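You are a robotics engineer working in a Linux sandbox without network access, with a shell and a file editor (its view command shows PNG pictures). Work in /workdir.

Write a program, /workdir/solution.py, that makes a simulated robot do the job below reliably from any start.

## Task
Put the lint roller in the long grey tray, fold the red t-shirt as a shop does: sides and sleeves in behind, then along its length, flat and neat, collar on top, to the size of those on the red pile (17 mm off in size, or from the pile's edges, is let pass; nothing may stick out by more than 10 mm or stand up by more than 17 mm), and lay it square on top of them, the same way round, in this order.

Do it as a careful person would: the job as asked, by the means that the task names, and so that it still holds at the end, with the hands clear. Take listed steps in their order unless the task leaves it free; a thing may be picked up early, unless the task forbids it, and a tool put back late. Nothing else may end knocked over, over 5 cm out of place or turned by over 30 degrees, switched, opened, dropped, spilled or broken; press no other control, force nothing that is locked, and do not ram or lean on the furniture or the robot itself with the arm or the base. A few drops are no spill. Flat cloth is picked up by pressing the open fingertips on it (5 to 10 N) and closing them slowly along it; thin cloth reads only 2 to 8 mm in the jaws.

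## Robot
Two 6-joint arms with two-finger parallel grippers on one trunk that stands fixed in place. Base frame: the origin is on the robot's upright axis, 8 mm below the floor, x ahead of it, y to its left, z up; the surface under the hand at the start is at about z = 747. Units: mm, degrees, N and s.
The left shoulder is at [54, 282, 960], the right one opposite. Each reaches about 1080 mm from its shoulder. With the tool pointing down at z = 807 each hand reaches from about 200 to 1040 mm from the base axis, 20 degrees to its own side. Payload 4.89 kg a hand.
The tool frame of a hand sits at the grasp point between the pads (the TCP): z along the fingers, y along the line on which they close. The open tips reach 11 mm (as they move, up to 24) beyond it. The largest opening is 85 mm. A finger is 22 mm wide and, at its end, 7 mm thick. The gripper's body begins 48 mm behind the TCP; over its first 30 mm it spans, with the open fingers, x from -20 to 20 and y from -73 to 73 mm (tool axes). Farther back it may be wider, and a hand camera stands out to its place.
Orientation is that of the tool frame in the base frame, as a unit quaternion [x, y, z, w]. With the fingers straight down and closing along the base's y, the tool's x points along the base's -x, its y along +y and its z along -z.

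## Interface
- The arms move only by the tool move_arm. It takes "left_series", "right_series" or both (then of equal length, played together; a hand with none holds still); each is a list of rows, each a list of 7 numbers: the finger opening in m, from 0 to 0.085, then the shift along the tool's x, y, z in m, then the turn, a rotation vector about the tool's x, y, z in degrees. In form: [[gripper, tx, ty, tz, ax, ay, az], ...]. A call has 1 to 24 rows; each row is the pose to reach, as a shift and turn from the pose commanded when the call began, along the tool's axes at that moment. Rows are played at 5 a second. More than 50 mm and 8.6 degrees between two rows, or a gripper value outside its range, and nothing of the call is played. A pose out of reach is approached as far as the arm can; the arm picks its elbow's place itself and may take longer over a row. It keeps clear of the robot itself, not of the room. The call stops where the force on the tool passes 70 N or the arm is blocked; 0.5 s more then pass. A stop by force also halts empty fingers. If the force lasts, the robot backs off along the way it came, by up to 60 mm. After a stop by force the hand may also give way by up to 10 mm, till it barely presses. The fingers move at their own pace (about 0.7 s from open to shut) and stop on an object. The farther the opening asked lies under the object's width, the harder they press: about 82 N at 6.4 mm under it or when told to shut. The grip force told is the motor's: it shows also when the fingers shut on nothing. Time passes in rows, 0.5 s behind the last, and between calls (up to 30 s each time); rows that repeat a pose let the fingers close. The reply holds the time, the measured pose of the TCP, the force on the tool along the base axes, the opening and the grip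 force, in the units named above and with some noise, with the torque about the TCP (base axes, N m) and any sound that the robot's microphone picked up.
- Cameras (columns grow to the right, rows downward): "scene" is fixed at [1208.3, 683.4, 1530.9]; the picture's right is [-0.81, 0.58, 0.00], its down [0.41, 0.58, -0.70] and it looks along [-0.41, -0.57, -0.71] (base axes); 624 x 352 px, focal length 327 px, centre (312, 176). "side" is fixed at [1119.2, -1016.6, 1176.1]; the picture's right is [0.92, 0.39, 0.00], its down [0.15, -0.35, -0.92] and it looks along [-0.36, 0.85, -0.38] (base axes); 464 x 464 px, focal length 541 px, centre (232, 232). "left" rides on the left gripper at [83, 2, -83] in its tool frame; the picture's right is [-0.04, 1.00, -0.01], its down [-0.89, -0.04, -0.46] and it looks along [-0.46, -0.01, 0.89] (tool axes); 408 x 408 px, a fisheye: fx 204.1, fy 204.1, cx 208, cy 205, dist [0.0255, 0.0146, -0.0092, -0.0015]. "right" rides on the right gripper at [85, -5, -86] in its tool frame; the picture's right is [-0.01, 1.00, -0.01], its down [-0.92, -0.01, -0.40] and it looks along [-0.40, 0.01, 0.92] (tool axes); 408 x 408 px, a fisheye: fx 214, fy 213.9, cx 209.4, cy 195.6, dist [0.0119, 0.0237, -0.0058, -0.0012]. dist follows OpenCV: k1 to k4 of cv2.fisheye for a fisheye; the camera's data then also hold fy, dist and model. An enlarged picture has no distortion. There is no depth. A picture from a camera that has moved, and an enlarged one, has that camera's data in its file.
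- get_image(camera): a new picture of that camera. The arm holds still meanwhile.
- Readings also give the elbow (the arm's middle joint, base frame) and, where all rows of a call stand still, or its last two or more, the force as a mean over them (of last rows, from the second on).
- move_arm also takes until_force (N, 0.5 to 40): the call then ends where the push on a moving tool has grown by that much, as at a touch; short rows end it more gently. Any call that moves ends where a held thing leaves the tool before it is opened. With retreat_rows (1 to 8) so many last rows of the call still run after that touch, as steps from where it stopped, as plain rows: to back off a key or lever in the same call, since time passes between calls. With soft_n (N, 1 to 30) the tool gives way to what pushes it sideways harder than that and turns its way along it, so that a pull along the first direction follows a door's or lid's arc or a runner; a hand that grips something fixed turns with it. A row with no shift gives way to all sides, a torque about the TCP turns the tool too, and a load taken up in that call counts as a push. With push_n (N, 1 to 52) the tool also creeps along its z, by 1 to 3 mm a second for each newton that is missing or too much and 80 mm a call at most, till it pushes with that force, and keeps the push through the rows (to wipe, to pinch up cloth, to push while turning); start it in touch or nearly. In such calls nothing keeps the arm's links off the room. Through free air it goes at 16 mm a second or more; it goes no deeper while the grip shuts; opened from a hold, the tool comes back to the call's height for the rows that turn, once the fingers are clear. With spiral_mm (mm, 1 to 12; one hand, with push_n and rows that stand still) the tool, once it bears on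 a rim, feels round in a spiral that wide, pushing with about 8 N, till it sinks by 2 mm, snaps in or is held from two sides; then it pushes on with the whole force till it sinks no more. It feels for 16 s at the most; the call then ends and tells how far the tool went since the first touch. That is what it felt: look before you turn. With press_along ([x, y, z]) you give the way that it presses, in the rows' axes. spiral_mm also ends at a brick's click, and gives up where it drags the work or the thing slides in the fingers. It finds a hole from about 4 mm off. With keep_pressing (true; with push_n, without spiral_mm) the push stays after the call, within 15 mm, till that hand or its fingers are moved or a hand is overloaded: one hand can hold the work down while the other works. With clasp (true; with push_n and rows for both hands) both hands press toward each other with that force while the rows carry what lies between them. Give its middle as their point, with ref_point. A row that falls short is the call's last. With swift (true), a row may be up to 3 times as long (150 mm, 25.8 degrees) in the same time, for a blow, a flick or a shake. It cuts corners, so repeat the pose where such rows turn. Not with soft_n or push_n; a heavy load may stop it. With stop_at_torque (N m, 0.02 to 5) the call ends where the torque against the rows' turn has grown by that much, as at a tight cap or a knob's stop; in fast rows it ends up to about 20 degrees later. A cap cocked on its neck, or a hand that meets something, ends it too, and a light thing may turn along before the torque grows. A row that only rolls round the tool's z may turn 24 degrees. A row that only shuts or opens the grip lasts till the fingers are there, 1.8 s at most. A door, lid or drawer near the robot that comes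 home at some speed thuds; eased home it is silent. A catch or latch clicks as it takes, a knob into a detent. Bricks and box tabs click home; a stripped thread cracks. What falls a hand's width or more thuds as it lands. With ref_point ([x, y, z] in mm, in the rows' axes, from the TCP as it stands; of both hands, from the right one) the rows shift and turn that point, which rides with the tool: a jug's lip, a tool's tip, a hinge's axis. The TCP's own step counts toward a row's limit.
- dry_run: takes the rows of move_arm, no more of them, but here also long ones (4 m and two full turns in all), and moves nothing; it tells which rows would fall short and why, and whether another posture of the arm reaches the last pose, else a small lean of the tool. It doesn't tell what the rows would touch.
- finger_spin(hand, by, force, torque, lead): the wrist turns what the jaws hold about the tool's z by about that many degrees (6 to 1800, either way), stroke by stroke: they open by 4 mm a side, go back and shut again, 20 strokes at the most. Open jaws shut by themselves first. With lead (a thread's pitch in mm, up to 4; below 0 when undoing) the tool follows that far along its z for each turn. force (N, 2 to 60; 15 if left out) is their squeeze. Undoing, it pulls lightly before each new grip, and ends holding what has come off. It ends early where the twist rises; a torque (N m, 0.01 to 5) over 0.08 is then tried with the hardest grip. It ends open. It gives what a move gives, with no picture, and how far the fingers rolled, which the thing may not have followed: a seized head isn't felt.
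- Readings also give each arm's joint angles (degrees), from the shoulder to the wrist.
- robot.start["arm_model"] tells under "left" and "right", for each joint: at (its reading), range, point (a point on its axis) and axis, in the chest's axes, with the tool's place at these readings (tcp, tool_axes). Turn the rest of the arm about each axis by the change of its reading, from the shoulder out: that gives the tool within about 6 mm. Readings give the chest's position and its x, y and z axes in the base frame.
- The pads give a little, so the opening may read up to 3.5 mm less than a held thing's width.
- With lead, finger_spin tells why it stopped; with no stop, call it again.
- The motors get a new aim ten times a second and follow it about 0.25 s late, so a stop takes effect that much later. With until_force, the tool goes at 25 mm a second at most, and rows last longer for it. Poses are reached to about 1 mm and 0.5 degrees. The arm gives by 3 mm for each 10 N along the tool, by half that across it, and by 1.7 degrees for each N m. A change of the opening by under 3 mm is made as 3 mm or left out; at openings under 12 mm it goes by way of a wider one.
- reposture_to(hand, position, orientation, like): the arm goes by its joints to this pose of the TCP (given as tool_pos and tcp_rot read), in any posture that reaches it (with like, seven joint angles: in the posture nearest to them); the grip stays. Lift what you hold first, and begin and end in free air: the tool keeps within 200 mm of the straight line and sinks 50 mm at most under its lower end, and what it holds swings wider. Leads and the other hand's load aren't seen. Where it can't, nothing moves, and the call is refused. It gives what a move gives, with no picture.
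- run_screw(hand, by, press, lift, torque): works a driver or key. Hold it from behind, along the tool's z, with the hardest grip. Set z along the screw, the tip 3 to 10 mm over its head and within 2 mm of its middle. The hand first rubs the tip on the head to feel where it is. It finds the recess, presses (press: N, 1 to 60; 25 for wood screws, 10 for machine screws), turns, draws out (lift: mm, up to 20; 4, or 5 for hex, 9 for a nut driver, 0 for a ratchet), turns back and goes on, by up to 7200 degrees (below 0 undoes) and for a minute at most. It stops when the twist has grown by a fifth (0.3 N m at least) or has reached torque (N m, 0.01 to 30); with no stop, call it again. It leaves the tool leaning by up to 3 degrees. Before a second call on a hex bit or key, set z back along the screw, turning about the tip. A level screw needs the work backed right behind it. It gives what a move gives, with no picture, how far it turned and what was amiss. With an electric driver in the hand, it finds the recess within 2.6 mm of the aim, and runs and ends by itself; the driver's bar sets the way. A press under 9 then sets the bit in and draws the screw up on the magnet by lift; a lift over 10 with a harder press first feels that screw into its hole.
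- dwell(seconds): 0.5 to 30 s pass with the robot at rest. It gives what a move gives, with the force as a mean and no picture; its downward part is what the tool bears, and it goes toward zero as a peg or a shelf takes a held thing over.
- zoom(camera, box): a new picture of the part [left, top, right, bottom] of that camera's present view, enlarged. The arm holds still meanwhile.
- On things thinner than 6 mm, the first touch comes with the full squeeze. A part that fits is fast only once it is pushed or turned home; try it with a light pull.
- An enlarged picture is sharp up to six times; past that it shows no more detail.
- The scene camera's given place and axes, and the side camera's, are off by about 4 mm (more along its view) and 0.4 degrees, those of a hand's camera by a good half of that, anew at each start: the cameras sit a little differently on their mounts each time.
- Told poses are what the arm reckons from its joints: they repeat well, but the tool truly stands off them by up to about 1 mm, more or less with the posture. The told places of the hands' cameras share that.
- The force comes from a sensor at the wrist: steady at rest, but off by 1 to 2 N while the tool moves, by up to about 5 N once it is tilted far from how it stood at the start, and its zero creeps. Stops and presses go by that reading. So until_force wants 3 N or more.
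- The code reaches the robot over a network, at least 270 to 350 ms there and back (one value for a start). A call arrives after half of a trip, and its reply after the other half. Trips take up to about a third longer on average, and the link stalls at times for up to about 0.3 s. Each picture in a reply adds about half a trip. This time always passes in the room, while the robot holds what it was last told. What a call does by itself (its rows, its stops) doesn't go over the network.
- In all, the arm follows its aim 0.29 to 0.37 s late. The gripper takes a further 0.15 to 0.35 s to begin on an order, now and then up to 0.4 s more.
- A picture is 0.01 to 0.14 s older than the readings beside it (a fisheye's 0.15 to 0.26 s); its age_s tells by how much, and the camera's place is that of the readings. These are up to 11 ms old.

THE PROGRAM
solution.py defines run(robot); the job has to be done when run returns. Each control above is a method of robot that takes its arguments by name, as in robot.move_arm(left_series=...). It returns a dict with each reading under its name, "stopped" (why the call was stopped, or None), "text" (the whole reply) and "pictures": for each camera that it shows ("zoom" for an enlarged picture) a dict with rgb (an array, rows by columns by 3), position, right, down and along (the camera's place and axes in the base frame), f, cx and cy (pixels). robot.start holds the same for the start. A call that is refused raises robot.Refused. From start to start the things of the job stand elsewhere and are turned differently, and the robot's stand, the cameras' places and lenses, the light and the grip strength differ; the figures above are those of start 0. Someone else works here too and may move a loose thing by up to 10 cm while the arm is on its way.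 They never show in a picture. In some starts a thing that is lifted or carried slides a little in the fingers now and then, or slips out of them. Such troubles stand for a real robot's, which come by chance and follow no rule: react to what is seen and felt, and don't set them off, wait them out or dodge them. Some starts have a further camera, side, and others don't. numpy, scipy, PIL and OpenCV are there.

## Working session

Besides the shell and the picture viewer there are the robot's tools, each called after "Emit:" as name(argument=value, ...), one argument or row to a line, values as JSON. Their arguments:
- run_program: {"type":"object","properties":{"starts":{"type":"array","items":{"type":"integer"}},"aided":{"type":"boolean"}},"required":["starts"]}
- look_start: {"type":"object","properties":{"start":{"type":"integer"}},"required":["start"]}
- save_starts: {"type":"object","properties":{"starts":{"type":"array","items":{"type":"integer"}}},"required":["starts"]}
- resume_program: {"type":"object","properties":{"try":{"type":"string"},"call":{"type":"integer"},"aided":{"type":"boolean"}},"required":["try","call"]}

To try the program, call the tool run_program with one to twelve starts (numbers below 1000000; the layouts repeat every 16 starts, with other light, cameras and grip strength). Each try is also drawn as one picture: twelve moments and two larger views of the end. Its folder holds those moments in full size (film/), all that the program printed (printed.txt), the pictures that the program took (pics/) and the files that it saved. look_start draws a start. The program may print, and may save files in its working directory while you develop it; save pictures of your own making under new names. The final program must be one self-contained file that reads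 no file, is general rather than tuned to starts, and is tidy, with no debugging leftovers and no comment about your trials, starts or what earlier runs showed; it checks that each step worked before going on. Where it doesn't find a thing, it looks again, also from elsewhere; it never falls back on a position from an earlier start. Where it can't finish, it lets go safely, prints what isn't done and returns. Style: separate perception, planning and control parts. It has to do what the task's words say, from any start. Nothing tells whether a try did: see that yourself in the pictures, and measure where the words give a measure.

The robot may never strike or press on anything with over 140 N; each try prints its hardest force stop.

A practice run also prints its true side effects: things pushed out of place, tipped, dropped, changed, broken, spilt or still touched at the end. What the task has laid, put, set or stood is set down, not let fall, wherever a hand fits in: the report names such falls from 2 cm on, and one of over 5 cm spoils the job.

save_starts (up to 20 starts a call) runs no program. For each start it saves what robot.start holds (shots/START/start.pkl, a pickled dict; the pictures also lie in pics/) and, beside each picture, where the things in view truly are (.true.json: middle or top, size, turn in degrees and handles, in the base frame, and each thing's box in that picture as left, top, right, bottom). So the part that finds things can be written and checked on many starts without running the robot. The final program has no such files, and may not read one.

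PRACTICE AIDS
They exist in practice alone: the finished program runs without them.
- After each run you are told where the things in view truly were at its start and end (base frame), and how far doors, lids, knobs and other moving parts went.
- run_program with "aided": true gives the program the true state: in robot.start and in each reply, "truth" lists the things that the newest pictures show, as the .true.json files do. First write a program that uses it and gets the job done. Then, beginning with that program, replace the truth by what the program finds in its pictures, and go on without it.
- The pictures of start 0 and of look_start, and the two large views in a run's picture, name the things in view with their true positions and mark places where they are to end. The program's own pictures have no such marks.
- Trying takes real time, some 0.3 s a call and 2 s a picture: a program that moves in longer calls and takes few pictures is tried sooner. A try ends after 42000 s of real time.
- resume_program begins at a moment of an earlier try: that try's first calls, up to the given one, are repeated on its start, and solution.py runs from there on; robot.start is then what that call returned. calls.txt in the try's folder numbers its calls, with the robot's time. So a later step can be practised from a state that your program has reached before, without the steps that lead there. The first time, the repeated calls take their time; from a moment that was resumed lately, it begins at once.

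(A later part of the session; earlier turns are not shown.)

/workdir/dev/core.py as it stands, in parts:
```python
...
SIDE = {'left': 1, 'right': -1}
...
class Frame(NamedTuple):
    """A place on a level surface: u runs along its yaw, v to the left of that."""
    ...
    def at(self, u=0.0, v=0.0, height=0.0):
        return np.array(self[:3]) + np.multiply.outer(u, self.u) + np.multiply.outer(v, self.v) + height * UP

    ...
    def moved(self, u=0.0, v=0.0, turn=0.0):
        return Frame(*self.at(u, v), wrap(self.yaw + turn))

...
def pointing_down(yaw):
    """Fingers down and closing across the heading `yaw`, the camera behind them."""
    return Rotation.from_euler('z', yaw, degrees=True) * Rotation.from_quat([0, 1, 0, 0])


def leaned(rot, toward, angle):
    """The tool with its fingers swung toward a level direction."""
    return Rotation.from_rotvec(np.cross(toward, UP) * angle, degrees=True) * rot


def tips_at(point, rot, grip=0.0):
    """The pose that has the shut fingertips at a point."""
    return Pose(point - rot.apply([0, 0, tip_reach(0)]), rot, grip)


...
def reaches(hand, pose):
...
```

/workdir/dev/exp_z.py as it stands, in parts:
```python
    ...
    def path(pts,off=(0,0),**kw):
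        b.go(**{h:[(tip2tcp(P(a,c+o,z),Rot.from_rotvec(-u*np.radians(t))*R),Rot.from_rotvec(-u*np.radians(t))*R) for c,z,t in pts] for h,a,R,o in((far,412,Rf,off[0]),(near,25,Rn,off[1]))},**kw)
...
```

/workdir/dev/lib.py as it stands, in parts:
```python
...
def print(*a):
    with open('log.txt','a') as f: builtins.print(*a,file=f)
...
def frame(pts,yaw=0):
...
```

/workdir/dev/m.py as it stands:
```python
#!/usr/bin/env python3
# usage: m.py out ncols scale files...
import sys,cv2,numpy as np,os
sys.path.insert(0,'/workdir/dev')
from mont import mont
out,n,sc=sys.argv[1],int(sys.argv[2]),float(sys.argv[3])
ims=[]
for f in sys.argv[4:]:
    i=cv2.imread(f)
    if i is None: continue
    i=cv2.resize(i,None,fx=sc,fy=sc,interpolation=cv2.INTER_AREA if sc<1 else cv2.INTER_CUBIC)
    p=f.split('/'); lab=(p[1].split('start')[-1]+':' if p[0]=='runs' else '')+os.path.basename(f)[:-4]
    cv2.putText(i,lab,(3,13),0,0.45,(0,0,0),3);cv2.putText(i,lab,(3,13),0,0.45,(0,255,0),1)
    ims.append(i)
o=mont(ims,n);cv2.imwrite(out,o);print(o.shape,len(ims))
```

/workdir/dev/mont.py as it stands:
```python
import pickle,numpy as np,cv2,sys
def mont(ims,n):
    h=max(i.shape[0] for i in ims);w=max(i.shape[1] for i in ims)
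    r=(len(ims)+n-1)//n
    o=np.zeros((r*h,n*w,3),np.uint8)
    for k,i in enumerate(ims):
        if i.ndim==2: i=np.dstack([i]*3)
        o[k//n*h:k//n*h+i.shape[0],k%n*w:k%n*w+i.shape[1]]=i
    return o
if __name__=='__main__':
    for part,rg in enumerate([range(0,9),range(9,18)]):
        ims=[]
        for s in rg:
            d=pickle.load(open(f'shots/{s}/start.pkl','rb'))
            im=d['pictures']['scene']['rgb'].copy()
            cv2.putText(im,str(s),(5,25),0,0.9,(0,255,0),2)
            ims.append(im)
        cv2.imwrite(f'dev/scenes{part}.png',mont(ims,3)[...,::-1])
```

```bash
cd /workdir; for s in 244 246 251 252 249; do echo == $s; tail -n 22 runs/013_start$s/log.txt | cut -c1-200; tail -n 4 runs/013_start$s/moves.txt | cut -c1-400; done
```

```text
== 244
[96] #54 rt140 pile [586.4, -414.0, 735.6, -9.2] 220 181 true [589.0, -410.0, 787.0] -100.0
[100] #56 rt144 shirt [757.1, -30.1, 735.6, -2.7] true [759.0, -25.0, 738.0] None
 pinch {'right': 3.2, 'left': 3.2}
Traceback (most recent call last):
  File "/workdir/dev/wrap.py", line 71, in run
    try: f(robot)
         ~^^^^^^^
  File "solution.py", line 9, in run
    j.fold_sides(); j.pile=pile
    ~~~~~~~~~~~~^^
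  File "/workdir/dev/core.py", line 891, in fold_sides
    self.arms.let_go(SIDE, 22)
    ~~~~~~~~~~~~~~~~^^^^^^^^^^
  File "/workdir/dev/core.py", line 670, in let_go
    self.play({hand: [self.pose(hand).shifted(self.pose(hand).rot.apply([0, 0, -back]), opening)
    ~~~~~~~~~^^^^^^^^^^^^^^^^^^^^^^^^^^^^^^^^^^^^^^^^^^^^^^^^^^^^^^^^^^^^^^^^^^^^^^^^^^^^^^^^^^^
  File "/workdir/dev/core.py", line 604, in play
    raise Trouble('a hand fell short of its way')
core.Trouble: a hand fell short of its way

65 [124] rt714 l:[964.5, 173.2, 1126.3] g3.2 F[-1.1, 0.4, -0.8] r:[593.8, 235.9, 1128.3] g3.2 F[0.0, -0.1, -0.3] 
66 [128] rt931 l:[912.8, -131.9, 942.5] g3.2 F[-0.9, 0.2, -0.1] r:[540.5, -67.9, 946.6] g3.2 F[0.3, 0.4, -0.7] 
67 [131] rt1157 l:[943.0, 55.7, 766.5] g3.2 F[-0.4, 0.1, 0.9] r:[572.6, 122.1, 766.8] g3.2 F[-0.7, 0.3, 1.6] 
68 [134] rt1256 l:[937.9, 62.9, 778.5] g22.1 F[0.1, 0.0, 0.8] r:[573.3, 126.7, 774.9] g22.4 F[-0.9, 0.1, -0.4] 
== 246
    self.strip = self.locate('strip')
                 ~~~~~~~~~~~^^^^^^^^^
  File "/workdir/dev/wrap.py", line 38, in locate
    t=Job.locate(s,name); s.k+=1
  File "/workdir/dev/core.py", line 762, in locate
    thing = self.eyes.locate(name, finder, self.seen.get(name), *view)
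  File "/workdir/dev/core.py", line 726, in locate
    self.move_over({hand: (place.x - 0.14 * radius, place.y)}, height)
    ~~~~~~~~~~~~~~^^^^^^^^^^^^^^^^^^^^^^^^^^^^^^^^^^^^^^^^^^^^^^^^^^^^
  File "/workdir/dev/core.py", line 701, in move_over
    self.arms.travel(goals, self.table + 150)
    ~~~~~~~~~~~~~~~~^^^^^^^^^^^^^^^^^^^^^^^^^
  File "/workdir/dev/core.py", line 634, in travel
    self.follow(ways)
    ~~~~~~~~~~~^^^^^^
  File "/workdir/dev/core.py", line 620, in follow
    return self.play(rows, **options)
           ~~~~~~~~~^^^^^^^^^^^^^^^^^
  File "/workdir/dev/core.py", line 604, in play
    raise Trouble('a hand fell short of its way')
core.Trouble: a hand fell short of its way

61 [124] rt708 l:[933.7, -96.5, 940.4] g3.0 F[-1.6, -0.4, -1.0] r:[551.6, -80.3, 942.0] g3.0 F[0.3, 0.7, 0.6] 
62 [128] rt830 l:[940.8, 91.2, 763.6] g3.0 F[-1.3, -1.2, -0.7] r:[559.3, 110.9, 766.0] g2.2 F[-0.5, -0.5, 2.0] 
63 [131] rt921 l:[915.8, 117.9, 810.8] g21.5 F[0.0, -1.0, -1.4] r:[548.6, 141.1, 816.7] g21.5 F[-1.3, -0.6, 1.5] 
64 [132] rt922 l:[916.0, 117.8, 853.2] g21.5 F[-0.4, -0.9, -1.2] r:[548.4, 140.4, 843.4] g21.5 F[-1.7, -0.3, 1.8] 
== 251
[103] #58 rt150 pile [654.8, -475.0, 742.2, -7.4] 220 180 true [660.0, -476.0, 794.0] -99.0
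[108] #60 rt156 shirt [785.5, -54.4, 742.2, 2.7] true [789.0, -55.0, 744.0] None
 pinch {'right': 3.2, 'left': 3.2}
Traceback (most recent call last):
  File "/workdir/dev/wrap.py", line 71, in run
    try: f(robot)
         ~^^^^^^^
  File "solution.py", line 9, in run
    j.fold_sides(); j.pile=pile
    ~~~~~~~~~~~~^^
  File "/workdir/dev/core.py", line 891, in fold_sides
    self.arms.let_go(SIDE, 22)
    ~~~~~~~~~~~~~~~~^^^^^^^^^^
  File "/workdir/dev/core.py", line 670, in let_go
    self.play({hand: [self.pose(hand).shifted(self.pose(hand).rot.apply([0, 0, -back]), opening)
    ~~~~~~~~~^^^^^^^^^^^^^^^^^^^^^^^^^^^^^^^^^^^^^^^^^^^^^^^^^^^^^^^^^^^^^^^^^^^^^^^^^^^^^^^^^^^
  File "/workdir/dev/core.py", line 604, in play
    raise Trouble('a hand fell short of its way')
core.Trouble: a hand fell short of its way

68 [134] rt668 l:[969.7, 241.2, 1133.4] g3.2 F[1.5, 0.4, 1.3] r:[594.7, 266.6, 1135.5] g3.2 F[1.5, -0.2, 0.7] 
69 [139] rt935 l:[946.5, -59.5, 948.7] g3.2 F[0.8, 0.0, 1.7] r:[570.8, -32.0, 952.7] g3.2 F[0.3, 0.3, 0.4] 
70 [143] rt1197 l:[959.9, 128.0, 773.9] g3.2 F[-1.1, 0.2, 2.0] r:[585.2, 160.3, 774.8] g3.2 F[-0.7, -0.1, 2.1] 
71 [147] rt1270 l:[945.1, 144.3, 800.2] g22.1 F[0.1, -0.6, 2.2] r:[586.0, 171.3, 792.9] g22.1 F[-1.3, 0.3, 0.7] 
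== 252
    self.strip = self.locate('strip')
                 ~~~~~~~~~~~^^^^^^^^^
  File "/workdir/dev/wrap.py", line 38, in locate
    t=Job.locate(s,name); s.k+=1
  File "/workdir/dev/core.py", line 762, in locate
    thing = self.eyes.locate(name, finder, self.seen.get(name), *view)
  File "/workdir/dev/core.py", line 726, in locate
    self.move_over({hand: (place.x - 0.14 * radius, place.y)}, height)
    ~~~~~~~~~~~~~~^^^^^^^^^^^^^^^^^^^^^^^^^^^^^^^^^^^^^^^^^^^^^^^^^^^^
  File "/workdir/dev/core.py", line 701, in move_over
    self.arms.travel(goals, self.table + 150)
    ~~~~~~~~~~~~~~~~^^^^^^^^^^^^^^^^^^^^^^^^^
  File "/workdir/dev/core.py", line 634, in travel
    self.follow(ways)
    ~~~~~~~~~~~^^^^^^
  File "/workdir/dev/core.py", line 620, in follow
    return self.play(rows, **options)
           ~~~~~~~~~^^^^^^^^^^^^^^^^^
  File "/workdir/dev/core.py", line 604, in play
    raise Trouble('a hand fell short of its way')
core.Trouble: a hand fell short of its way

64 [133] rt734 l:[544.2, 84.9, 954.9] g3.8 F[1.4, -0.6, -0.2] r:[925.6, 105.0, 950.1] g3.1 F[-1.4, 1.0, -1.2] 
65 [137] rt869 l:[554.9, -108.6, 775.0] g3.8 F[2.6, -0.4, 1.4] r:[935.8, -85.2, 774.4] g3.5 F[-2.0, 1.3, -0.4] 
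66 [140] rt937 l:[544.2, -138.6, 826.3] g22.0 F[1.3, -0.1, 0.8] r:[911.2, -111.7, 821.0] g22.4 F[-0.8, 1.0, -0.8] 
67 [141] rt938 l:[544.1, -138.5, 844.4] g22.0 F[1.0, -0.7, 0.6] r:[911.2, -111.8, 864.1] g22.4 F[-0.6, 1.0, -0.9] 
== 249
  File "/workdir/dev/wrap.py", line 71, in run
    try: f(robot)
         ~^^^^^^^
  File "solution.py", line 7, in run
    j=Dev(robot); A=j.arms; j.look_around(); j.stow_roller(); log('table felt',j.table)
                                             ~~~~~~~~~~~~~^^
  File "/workdir/dev/core.py", line 788, in stow_roller
    if not self.pick_roller(hand, roller, hold):
           ~~~~~~~~~~~~~~~~^^^^^^^^^^^^^^^^^^^^
  File "/workdir/dev/core.py", line 821, in pick_roller
    self.carry_roller(hand, [arms.pose(hand).shifted(CARRY_HEIGHT * UP)], 100)
    ~~~~~~~~~~~~~~~~~^^^^^^^^^^^^^^^^^^^^^^^^^^^^^^^^^^^^^^^^^^^^^^^^^^^^^^^^^
  File "/workdir/dev/core.py", line 829, in carry_roller
    self.arms.follow({hand: way}, speed)
    ~~~~~~~~~~~~~~~~^^^^^^^^^^^^^^^^^^^^
  File "/workdir/dev/core.py", line 620, in follow
    return self.play(rows, **options)
           ~~~~~~~~~^^^^^^^^^^^^^^^^^
  File "/workdir/dev/core.py", line 602, in play
    raise Trouble(f'the arm was stopped: {stopped}')
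core.Trouble: the arm was stopped: stopped in row 3 (right hand): the held thing left the tool; the commanded pose is now the measured one

59 [127] rt166 r:[616.3, 219.7, 756.9] g68.4 F[0.0, -0.3, 0.4] 
60 [128] rt168 r:[616.6, 220.0, 765.7] g68.0 F[-0.1, 0.4, -0.4] 
61 [131] rt171 r:[616.2, 219.7, 766.2] g43.6 F[0.0, 0.1, 0.1] 
62 [132] rt185 r:[616.2, 220.0, 813.2] g32.0 F[0.3, 0.2, 0.2] stopped in row 3 (right hand): the held thing left the tool; the commanded pose is now the measured one
```

```bash
cd /workdir; python3 dev/st.py 7 runs/013_*/stereo_k.pkl runs/013_*/stereo_p.pkl
```

```text
(no output)
```

```bash
cd /workdir; for s in 244 246 251 252; do echo == $s; tail -n 3 runs/013_start$s/calls.txt | cut -c1-600; done; ls runs/013_start244 | head -50; for s in 240 242; do grep -n -A3 -B3 'g2[12]\.' runs/013_start$s/moves.txt | cut -c1-200 | head -8; done
```

```text
== 244
66 127.7 s move_arm
67 131.2 s move_arm
68 133.8 s move_arm
== 246
62 127.5 s move_arm
63 130.6 s move_arm
64 131.7 s move_arm
== 251
69 138.9 s move_arm
70 143.2 s move_arm
71 147.0 s move_arm
== 252
65 137.1 s move_arm
66 140.1 s move_arm
67 141.3 s move_arm
c002_left_left.pkl
c003_right_right.pkl
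c005_right_right.pkl
c007_right_right.pkl
c008_right_zoom.pkl
c010_left_left.pkl
c011_left_zoom.pkl
c013_left_left.pkl
c024_left_left.pkl
c025_left_zoom.pkl
c027_right_right.pkl
c035_right_right.pkl
c042_right_right.pkl
c043_right_zoom.pkl
c045_right_right.pkl
c046_right_zoom.pkl
c048_right_right.pkl
c049_right_zoom.pkl
c053_right_right.pkl
c054_right_zoom.pkl
c056_right_right.pkl
calls.txt
film
film.png
log.txt
moves.txt
pics
printed.txt
solution.py
t01_shirt.png
t02_tray.png
t03_lint.png
t04_lint.png
t05_lint.png
t06_tray.png
t09_shirt.png
55-82 [184] rt651 l:[943.8, 235.2, 1140.4] g2.8 F[0.0, -0.1, -0.8] r:[566.9, 228.3, 1141.2] g2.8 F[0.4, 0.1, -0.3] 
56-83 [188] rt792 l:[952.6, -68.3, 953.9] g2.8 F[0.3, 0.4, -0.3] r:[574.8, -78.3, 957.2] g2.8 F[0.7, -0.4, -0.1] 
57-84 [192] rt960 l:[947.0, 121.1, 779.0] g2.8 F[1.3, 0.1, 0.7] r:[570.6, 113.3, 780.8] g2.8 F[0.2, -0.7, 1.3] 
58:85 [196] rt1053 l:[919.8, 145.6, 826.3] g21.7 F[1.8, -0.1, 0.5] r:[569.1, 143.4, 832.8] g21.7 F[0.5, -0.6, 0.2] 
59-86 [200] rt1057 l:[790.9, 40.2, 1084.7] g85.0 F[0.4, 0.2, -0.5] r:[473.0, -540.2, 1038.0] g85.0 F[0.0, 0.2, -0.7] 
60-89 [206] rt1065 l:[744.8, 90.2, 823.3] g50.4 F[0.4, 0.3, -0.6] r:[748.2, -35.1, 821.4] g50.4 F[-0.1, 0.2, -0.2] 
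61-90 [208] rt1101 l:[742.5, 91.4, 784.5] g50.4 F[0.3, 0.5, -0.2] r:[747.9, -32.6, 784.6] g50.4 F[-0.1, -0.1, -0.9] 
41-61 [129] rt774 l:[903.4, 208.2, 1127.6] g3.2 F[-0.3, 0.4, -1.6] r:[526.6, 219.9, 1127.8] g3.6 F[-0.7, -0.9, 0.2] 
42-62 [132] rt1020 l:[899.9, -100.1, 944.0] g3.2 F[-0.1, -0.1, -1.6] r:[522.2, -90.4, 946.8] g3.6 F[-1.6, -0.8, 0.5] 
43-63 [137] rt1363 l:[902.4, 94.0, 766.2] g3.2 F[-0.1, 1.4, -1.3] r:[525.4, 101.7, 768.5] g3.2 F[0.0, -1.2, 1.1] 
44:64 [140] rt1471 l:[876.0, 119.3, 813.2] g21.9 F[0.0, 1.6, -2.6] r:[525.3, 132.0, 820.8] g22.4 F[-0.6, -0.7, 0.6] 
45-65 [145] rt1476 l:[759.9, 11.8, 1074.2] g85.2 F[0.8, 0.0, -1.0] r:[472.4, -539.9, 1028.6] g85.2 F[-1.1, -0.6, 0.7] 
46-67 [150] rt1481 l:[704.3, 73.0, 810.8] g50.3 F[0.7, 0.6, 0.1] r:[705.0, -54.0, 809.7] g50.3 F[-1.7, -0.9, 0.8] 
47-68 [152] rt1512 l:[704.4, 72.9, 773.0] g50.3 F[-0.3, 0.7, -0.1] r:[703.3, -50.6, 772.3] g50.3 F[-1.7, -0.9, 0.9] 
```

View /workdir/dev/a.png

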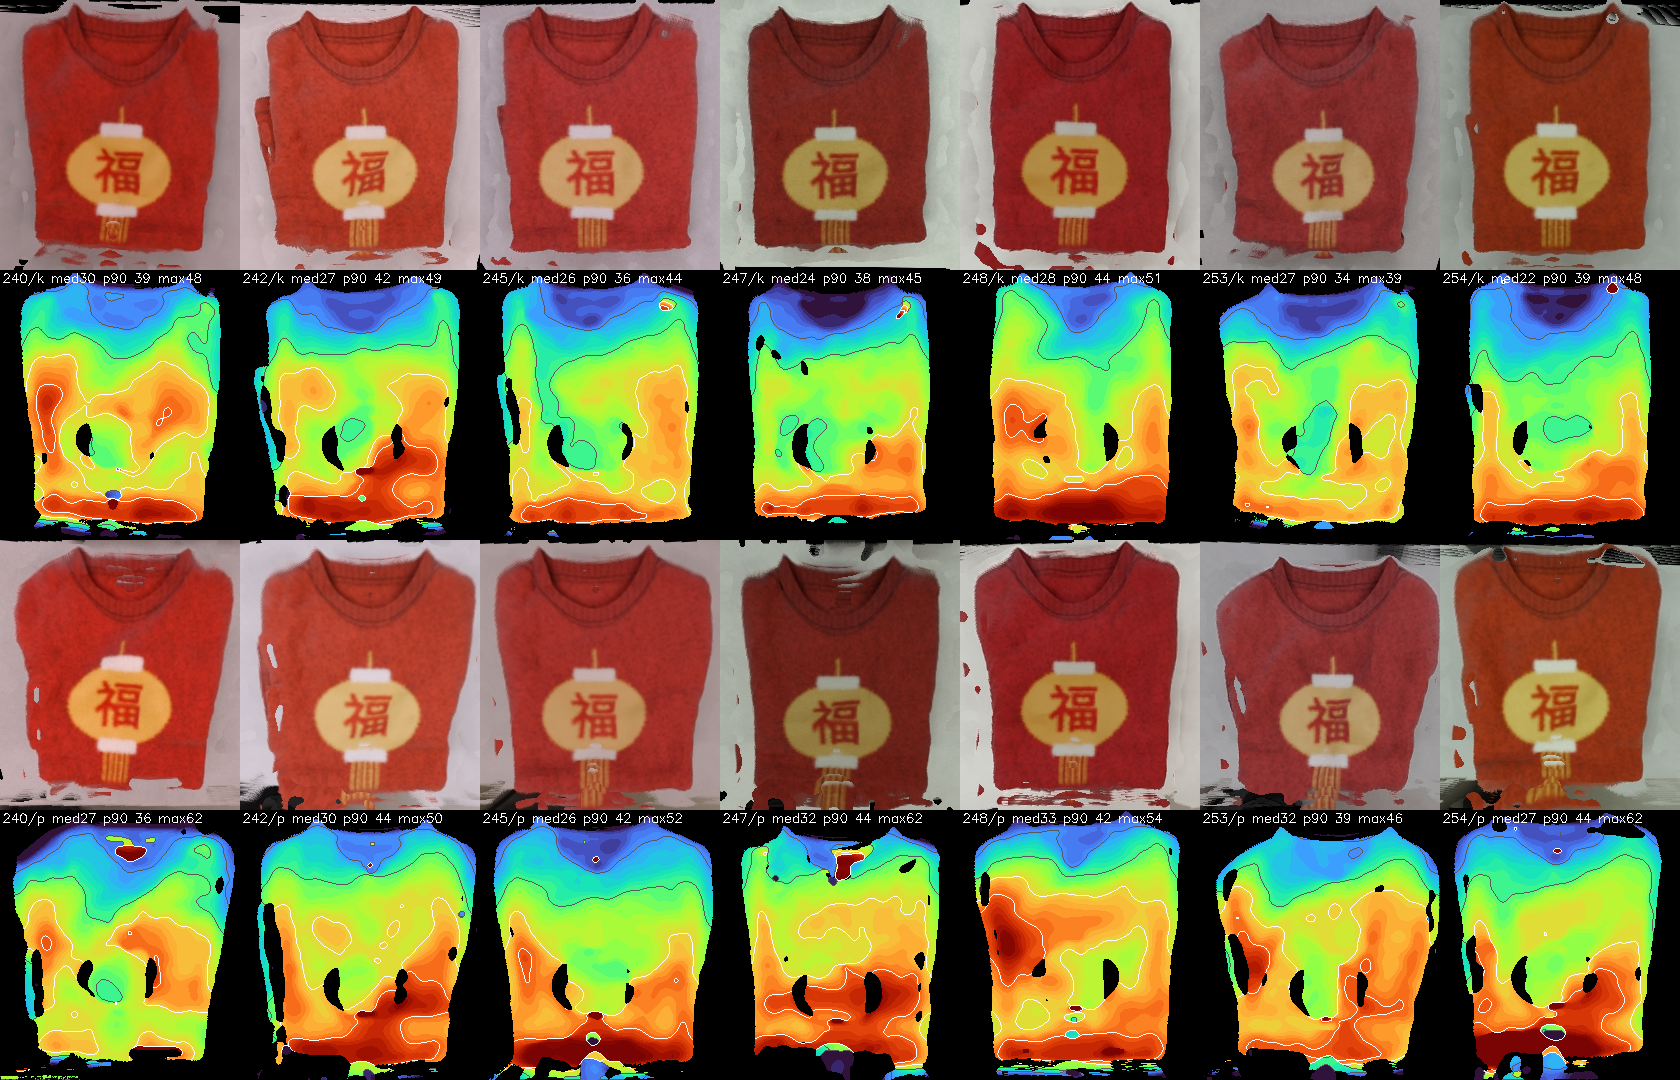

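```bash
cd /workdir; for s in 240 242 245 247 248 253 254; do echo == $s; grep -E "VAR|widths|bite \{|pinch" runs/013_start$s/log.txt | sed 's/, /,/g' | cut -c1-150; done; python3 dev/m.py dev/b.png 6 0.55 runs/013_start{240,242,245,247,248,253,254}/v_{bite,hang,down}_side.png
```

```text
== 240
VAR (32,50,55)
 pinch {'right': 2.8,'left': 2.8}
   widths [181,182,181,181,180,180,180,180,179,178,177,173,173,174,174,174] out 1
 pinch {'left': 5.9,'right': 5.9}
   widths [175,174,174,186,193,194,196,195] out 2
 bite {'left': 5.9,'right': 7.3} [0.1,0.5]
   widths [170,175,186,191,196,203,212,212] out 11
== 242
VAR (32,50,55)
 pinch {'right': 4.1,'left': 3.2}
   widths [176,175,174,173,172,173,172,171,170,170,168,167,168,166,167,165] out 3
 pinch {'left': 8.0,'right': 6.8}
   widths [172,173,176,184,191,198,193,184] out 11
 bite {'left': 6.5,'right': 6.5} [-3.3,1.1]
   widths [178,179,186,193,201,209,212,210] out 6
== 245
VAR (26,38,45)
 pinch {'right': 4.0,'left': 3.5}
   widths [182,182,182,183,181,181,182,182,182,179,178,175,174,172,171,170] out 1
 pinch {'left': 7.2,'right': 6.7}
   widths [184,184,186,185,190,196,192,189] out 6
 bite {'left': 6.7,'right': 6.4} [0.2,0.4]
   widths [194,192,193,197,205,211,217,216,211] out 6
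== 247
VAR (20,50,40)
 pinch {'right': 4.0,'left': 4.0}
   widths [165,166,166,166,167,168,167,167,167,167,165,165,165,165,164,163] out 1
 pinch {'left': 8.0,'right': 8.0}
   widths [178,174,173,172,177,178,178,173] out 1
 bite {'left': 7.6,'right': 7.6} [0.8,2.3]
   widths [185,180,185,183,188,191,196,196] out 6
== 248
VAR (26,50,45)
 pinch {'left': 4.0,'right': 3.6}
   widths [172,173,173,174,174,175,175,175,175,174,172,170,171,171,170,171] out 1
 pinch {'left': 6.8,'right': 6.5}
   widths [186,182,182,180,183,185,182,178] out 2
 bite {'left': 6.5,'right': 7.2} [-1.4,-2.5]
   widths [185,184,187,188,193,201,206,206] out 9
== 253
VAR (34,54,45)
 pinch {'right': 2.9,'left': 2.9}
   widths [174,176,176,172,172,171,171,171,170,169,169,168,167,166,165,165] out 4
 pinch {'left': 4.9,'right': 4.9}
   widths [176,174,177,179,186,192,192,190] out 3
 bite {'left': 5.5,'right': 6.4} [-2.3,1.5]
   widths [178,183,185,200,209,221,225,216] out 10
== 254
VAR (20,25,45)
 pinch {'right': 4.1,'left': 3.3}
   widths [170,169,170,169,169,169,169,169,170,169,167,165,165,163,165,165] out 0
 pinch {'left': 7.0,'right': 7.8}
   widths [180,177,180,176,177,180,177,175] out 2
 bite {'left': 8.1,'right': 7.8} [2.1,1.5]
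   widths [177,180,178,183,188,193,197,200,203] out 7
(1020, 1530, 3) 21
```

View /workdir/dev/b.png

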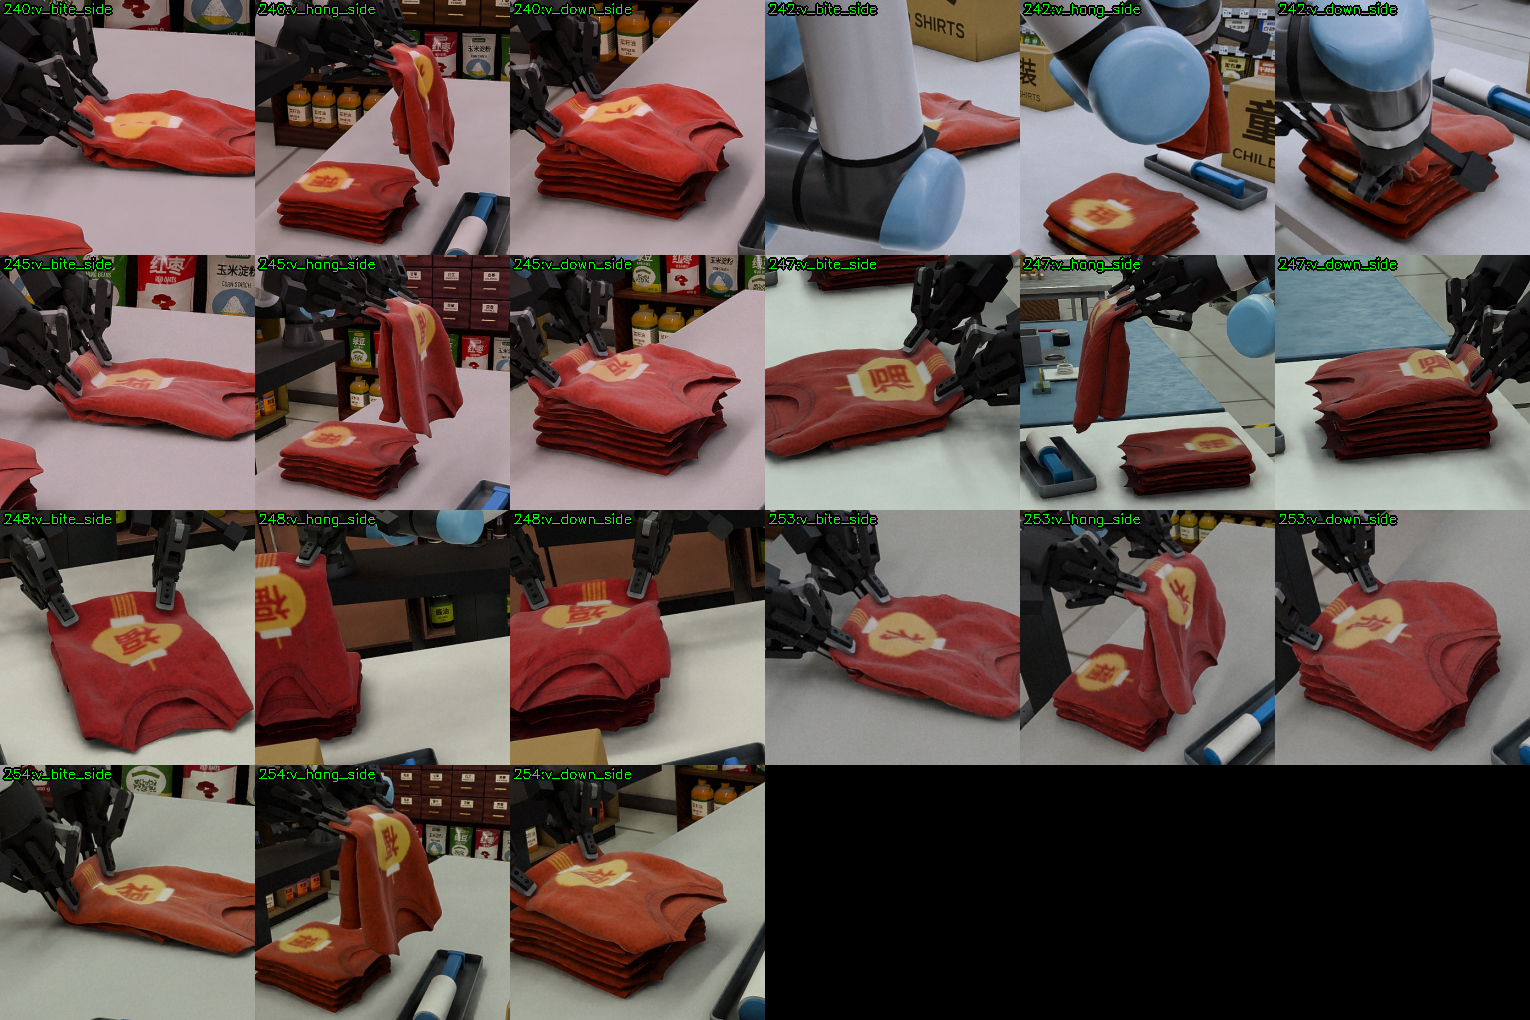

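```bash
cd /workdir; grep -n -i -B2 -A14 "press\|iron" dev/exp_008.py | head -90; cat runs/011_start*/solution.py 2>/dev/null | head -45
```

```text
12-        print(tag,'own',[f(q) for q in s['own_corners']],'neck',f(s['neck']),'top',s['top_z']-O[2]+2,'corn',[f(q)[:2] for q in s['corners']])
13-        return np.array([f(q) for q in s['own_corners']])
14:    def pinch(spec,g,press=1.5):
15-        b.go(**{h:[(p+Z*50,R,g),(p+Z*12,R,g)] for h,(p,R) in spec.items()},speed=240,turn=42)
16:        b.play({h:[(p+Z*dz,R,q) for dz,q in ((5,g),(1,g),(-press+.7,g),(-press,g))] for h,(p,R) in spec.items()}); b.say('press')
17:        b.play({h:[(p+Z*dz,R,q) for dz,q in ((-press/2+.3,0),(-press/2+.9,0),(-press/2+1.5,0))] for h,(p,R) in spec.items()}); b.say('pinched')
18-    def at(t,R,g,zc):
19-        p=tip2tcp(t,R); p[2]=zc+low(R,g); return p,R
20-    def release(g,to):
21-        b.play({h:[(b.pos(h)-b.rot(h).apply([0,0,z]),b.rot(h),g) for z in (.6,1.2,1.8,2.4,5,15,35,60)] for h in H})
22-    far,near='left','right'; w=97
23-    Rf=down(0,u[:2]*26); Rn=down(0)
24-    pinch({far:at(P(412,w),Rf,30,zt+3),near:at(P(25,w),Rn,30,zt+3)},30)
25-    def path(pts,off=(0,0),**kw):
26-        b.go(**{h:[(tip2tcp(P(a,c+o,z),Rot.from_rotvec(-u*np.radians(t))*R),Rot.from_rotvec(-u*np.radians(t))*R) for c,z,t in pts] for h,a,R,o in((far,412,Rf,off[0]),(near,25,Rn,off[1]))},**kw)
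27-    c0=100
28-    path([(w-5,40,0),(w-20,150,0),(w+40,300,0),(c0+160,360,0)],speed=220)
29-    path([(c0+100,335,0),(c0,280,0),(c0-100,215,0),(c0-150,175,0)],speed=150)
30-    b.image('left'); K=rep('rev')
31-    taper=[14,14,-15][N%3]
--
41-        R={h:down(-90*S[h],-v[:2]*S[h]*5) for h in H}
42-        for a in (25,75,125):
43:            b.go(**{h:[(at(P(a,S[h]*(W/2-5)),R[h],18,zt+z)[0],R[h],18) for z in (35,0)] for h in H},speed=120,hold=1); b.say('press')
44-            b.go(**{h:(b.pos(h)+Z*30,) for h in H})
45-        b.go(**{h:(b.pos(h)+Z*80+u*100,) for h in H})
46:        b.snap('after',P(150,0,10),180); rep('pressed')
47-    hw=[40,55][N//3%2]; peak=[185,205,205][N%3]; g=50
48-    print('taper',taper,'hw',hw,'peak',peak)
49-    b.go(**{h:(P(210,S[h]*(hw+60),130),R[h],g) for h in H},speed=240,turn=42)
50-    pinch({h:at(P(210,S[h]*hw),R[h],g,zt+4) for h in H},g,2)
51-    def path(pts,**kw):
52-        T=lambda t:Rot.from_rotvec(-v*np.radians(t))
53-        b.go(**{h:[(tip2tcp(P(a,S[h]*hw,z),T(t)*R[h]),T(t)*R[h]) for a,z,t in pts] for h in H},**kw); b.say('path')
54-    path([(245,45,0),(325,130,8),(390,peak-8,15),(415,peak,15)],speed=150)
55-    b.snap('up',P(400,0,110),170,('side',)); rep('up')
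56-    path([(340,min(peak,192),15),(275,165,15),(210,105,15),(178,48,22),(165,15,30)],speed=130)
57-    b.image('right'); rep('down')
58-    release(30,0)
59-    b.go(**{h:(b.pos(h)+Z*40+v*S[h]*60,) for h in H})
60-    c=look(b,'left',P(270,0),'l',zt+15,350); b.snap('rel',P(270,0,10),150,('side',))
import sys; sys.path.insert(0,'/workdir/dev')
from wrap import *
def stereo(j,tag):
    P=j.pile.frame; cs=[]
    for v in (-45,45):
        j.arms.travel({'right':viewpoint('right',P.moved(-10,v),300)},P.z+100)
        j.eyes.close_view('right',P._replace(z=P.z+20),130); cs.append(j.p.lastpic)
    pickle.dump((cs,P),open(f'stereo_{tag}.pkl','wb'))
def final(j,tag):
    t=j.p.truth['folded red t-shirt']; j.rep(tag,Frame(*t['centre'][:2],t['foot_top_z'][1],t['yaw']+90))
@guarded
def run(robot):
    N=start_no()
    j=Dev(robot); j.look_around(); j.stow_roller(); log('table felt',j.table)
    j.fold_sides(); j.fold_length(); j.stack(); log('pile top',j.pile.frame.z-j.table); final(j,'END')
    P=j.pile.frame; j.snap('end',P.at(),150); stereo(j,'a')
    if N%2:
        spots=[(-95,72),(-95,-72),(-98,0),(-55,75),(-55,-75),(10,75),(10,-75)]
        for u,v in spots:
            R=pointing_down(P.yaw)
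            j.arms.follow({'right':[tips_at(P.at(u,v,h),R,16) for h in (60,30,15)]},150); f=j.arms.push('right')
            j.arms.follow({'right':[tips_at(P.at(u,v,60),R,16)]}); j.eyes.picture('right')
            log('  pat',u,v,f,'top',r(j.p.truth['red t-shirt']['top_z']-P.z))
        j.locate('stack'); final(j,'PAT'); j.snap('pat',P.at(),150); stereo(j,'b')
import sys; sys.path.insert(0,'/workdir/dev')
from wrap import *
def stereo(j,tag):
    P=j.pile.frame; cs=[]
    for v in (-45,45):
        j.arms.travel({'right':viewpoint('right',P.moved(-10,v),300)},P.z+100)
        j.eyes.close_view('right',P._replace(z=P.z+20),130); cs.append(j.p.lastpic)
    pickle.dump((cs,P),open(f'stereo_{tag}.pkl','wb'))
def final(j,tag):
    t=j.p.truth['folded red t-shirt']; j.rep(tag,Frame(*t['centre'][:2],t['foot_top_z'][1],t['yaw']+90))
@guarded
def run(robot):
    N=start_no()
    j=Dev(robot); j.look_around(); j.stow_roller(); log('table felt',j.table)
    j.fold_sides(); j.fold_length(); j.stack(); log('pile top',j.pile.frame.z-j.table); final(j,'END')
    P=j.pile.frame; j.snap('end',P.at(),150); stereo(j,'a')
    if N%2:
        spots=[(-95,72),(-95,-72),(-98,0),(-55,75),(-55,-75),(10,75),(10,-75)]
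        for u,v in spots:
            R=pointing_down(P.yaw)
            j.arms.follow({'right':[tips_at(P.at(u,v,h),R,16) for h in (60,30,15)]},150); f=j.arms.push('right')
```

```bash
cd /workdir; cat dev/t_reach.py | head -40; python3 - <<'E'
import json,glob
for s in range(16):
    for f in glob.glob(f'shots/{s}/pics/*scene.true.json')+glob.glob(f'shots/{s}/*scene.true.json'):
        t=json.load(open(f)); t=t if isinstance(t,list) else t.get('things',t)
        p=[x for x in t if x['name']=='folded red t-shirt']
        if not p: continue
        c=p[0]['centre']
        print(s,c[:2],p[0].get('yaw'),[(x['name'],x['centre'][0]-c[0],x['centre'][1]-c[1],x.get('foot_top_z',[0,0])[1]) for x in t if 'centre' in x and abs(x['centre'][0]-c[0])<330 and x['centre'][1]-c[1]<-60 and x['name']!='folded red t-shirt'])
E
```

```text
import sys,json,glob; sys.path.insert(0,'/workdir/dev')
from core import *
def things(n):
    d=json.load(open(glob.glob(f'shots/{n}/pics/*scene.true.json')[0]))
    return d if isinstance(d,list) else d.get('things',d)
ns=sorted(int(x.split('/')[1]) for x in glob.glob('shots/*'))
for n in ns:
    T=things(n); p=max((t for t in T if t['name']=='folded red t-shirt'),key=lambda t:t['centre'][2])
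    P=Frame(*p['centre'][:2],p['foot_top_z'][1],p['yaw']+90)
    out=[]
    for tilt,lean in ((15,10),(45,20),(70,30),(80,40),(90,45)):
        rot=leaned(leaned(pointing_down(P.yaw-90),-P.v,lean),P.u,tilt)
        us=[u for u in range(-200,260,2) if reaches('left',tips_at(P.at(u,58,200),rot))]
        out.append(max(us) if us else None)
    sh=[t for t in T if t['name']=='red t-shirt'][0]; tr=[t for t in T if 'tray' in t['name']]
    print(n,p['centre'],P.yaw,out,'shirt',sh['centre'][:2],'tray',tr[0].get('top') if tr else None)
0 [674.0, -428.0] -92.0 []
1 [675.0, -421.0] -80.0 []
2 [559.0, -439.0] -92.0 []
3 [660.0, -309.0] -82.0 []
4 [589.0, -410.0] -100.0 []
5 [614.0, -381.0] -94.0 [('long grey tray', 260.0, -158.0, 754.0)]
6 [646.0, -310.0] -93.0 []
7 [640.0, -398.0] -94.0 [('long grey tray', 221.0, -96.0, 769.0)]
8 [685.0, -410.0] -93.0 []
9 [583.0, -360.0] -93.0 [('long grey tray', 264.0, -65.0, 763.0)]
10 [610.0, -330.0] -92.0 []
11 [659.0, -476.0] -99.0 []
12 [648.0, -343.0] -95.0 [('long grey tray', 250.0, -71.0, 767.0)]
13 [627.0, -375.0] -91.0 []
14 [626.0, -388.0] -94.0 []
15 [617.0, -436.0] -100.0 []
```

```bash
cd /workdir; cat > dev/t_reach2.py <<'E'
import sys,json,glob; sys.path.insert(0,'/workdir/dev')
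from core import *
def biting(hand, frame, azimuth, tilt, pitch):
    side = SIDE[hand]
    way = frame.moved(turn=-side*azimuth)
    rot = leaned(pointing_down(way.yaw + (90 if azimuth>45 else -90)*side), way.u, tilt)
    return leaned(rot, frame.u, -pitch)
def things(n):
    d=json.load(open(glob.glob(f'shots/{n}/pics/*scene.true.json')[0]))
    return d if isinstance(d,list) else d.get('things',d)
if __name__=='__main__':
  for n in range(16):
    T=things(n); p=max((t for t in T if t['name']=='folded red t-shirt'),key=lambda t:t['centre'][2])
    P=Frame(*p['centre'][:2],p['foot_top_z'][1],p['yaw']+90)
    out=[]
    for hand,az,tilt,pitch in (('left',0,90,90),('left',45,90,90),('left',60,90,90),('left',75,90,90),('left',90,90,90),('left',60,90,60),('left',75,90,60),('left',60,105,90),('left',75,105,90),('left',75,105,110),('right',0,90,110)):
        rot=biting(hand,P,az,tilt,pitch)
        us=[u for u in range(-200,260,2) if reaches(hand,tips_at(P.at(u,62*SIDE[hand],195),rot))]
        out.append(max(us) if us else None)
    print(n,p['centre'],P.yaw,out)
E
python3 dev/t_reach2.py
```

```text
0 [674.0, -428.0, 799.0] -2.0 [None, 24, 62, 58, 0, 108, 76, 106, 102, 90, 134]
1 [675.0, -421.0, 788.0] 10.0 [None, 94, 138, 134, 82, 184, 156, 182, 180, 170, 132]
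2 [559.0, -439.0, 788.0] -2.0 [-168, 130, 166, 160, 102, 210, 178, 210, 204, 194, 252]
3 [660.0, -309.0, 783.0] 8.0 [-60, 198, 232, 226, 166, 258, 244, 258, 258, 258, 146]
4 [589.0, -410.0, 787.0] -10.0 [-120, 84, 116, 114, 44, 162, 128, 162, 152, 144, 234]
5 [614.0, -381.0, 782.0] -4.0 [-106, 118, 150, 146, 80, 194, 162, 196, 186, 176, 206]
6 [646.0, -310.0, 785.0] -3.0 [-46, 142, 174, 174, 100, 220, 186, 220, 210, 202, 172]
7 [640.0, -398.0, 797.0] -4.0 [-164, 74, 110, 108, 44, 156, 124, 156, 148, 138, 174]
8 [685.0, -410.0, 796.0] -3.0 [None, 26, 62, 60, -2, 108, 76, 108, 100, 90, 126]
9 [583.0, -360.0, 790.0] -3.0 [-54, 166, 200, 198, 132, 246, 212, 246, 238, 228, 234]
10 [610.0, -330.0, 788.0] -2.0 [-38, 170, 202, 200, 132, 248, 214, 248, 238, 230, 206]
11 [659.0, -476.0, 794.0] -9.0 [None, -32, 2, -2, -62, 48, 16, 48, 40, 30, 152]
12 [648.0, -343.0, 795.0] -5.0 [-92, 104, 136, 138, 68, 184, 152, 184, 176, 166, 168]
13 [627.0, -375.0, 799.0] -1.0 [-126, 122, 158, 154, 92, 202, 172, 202, 196, 186, 184]
14 [626.0, -388.0, 801.0] -4.0 [-140, 94, 130, 128, 66, 176, 144, 176, 168, 158, 186]
15 [617.0, -436.0, 799.0] -10.0 [-186, 34, 68, 66, 2, 114, 82, 114, 106, 96, 198]
```

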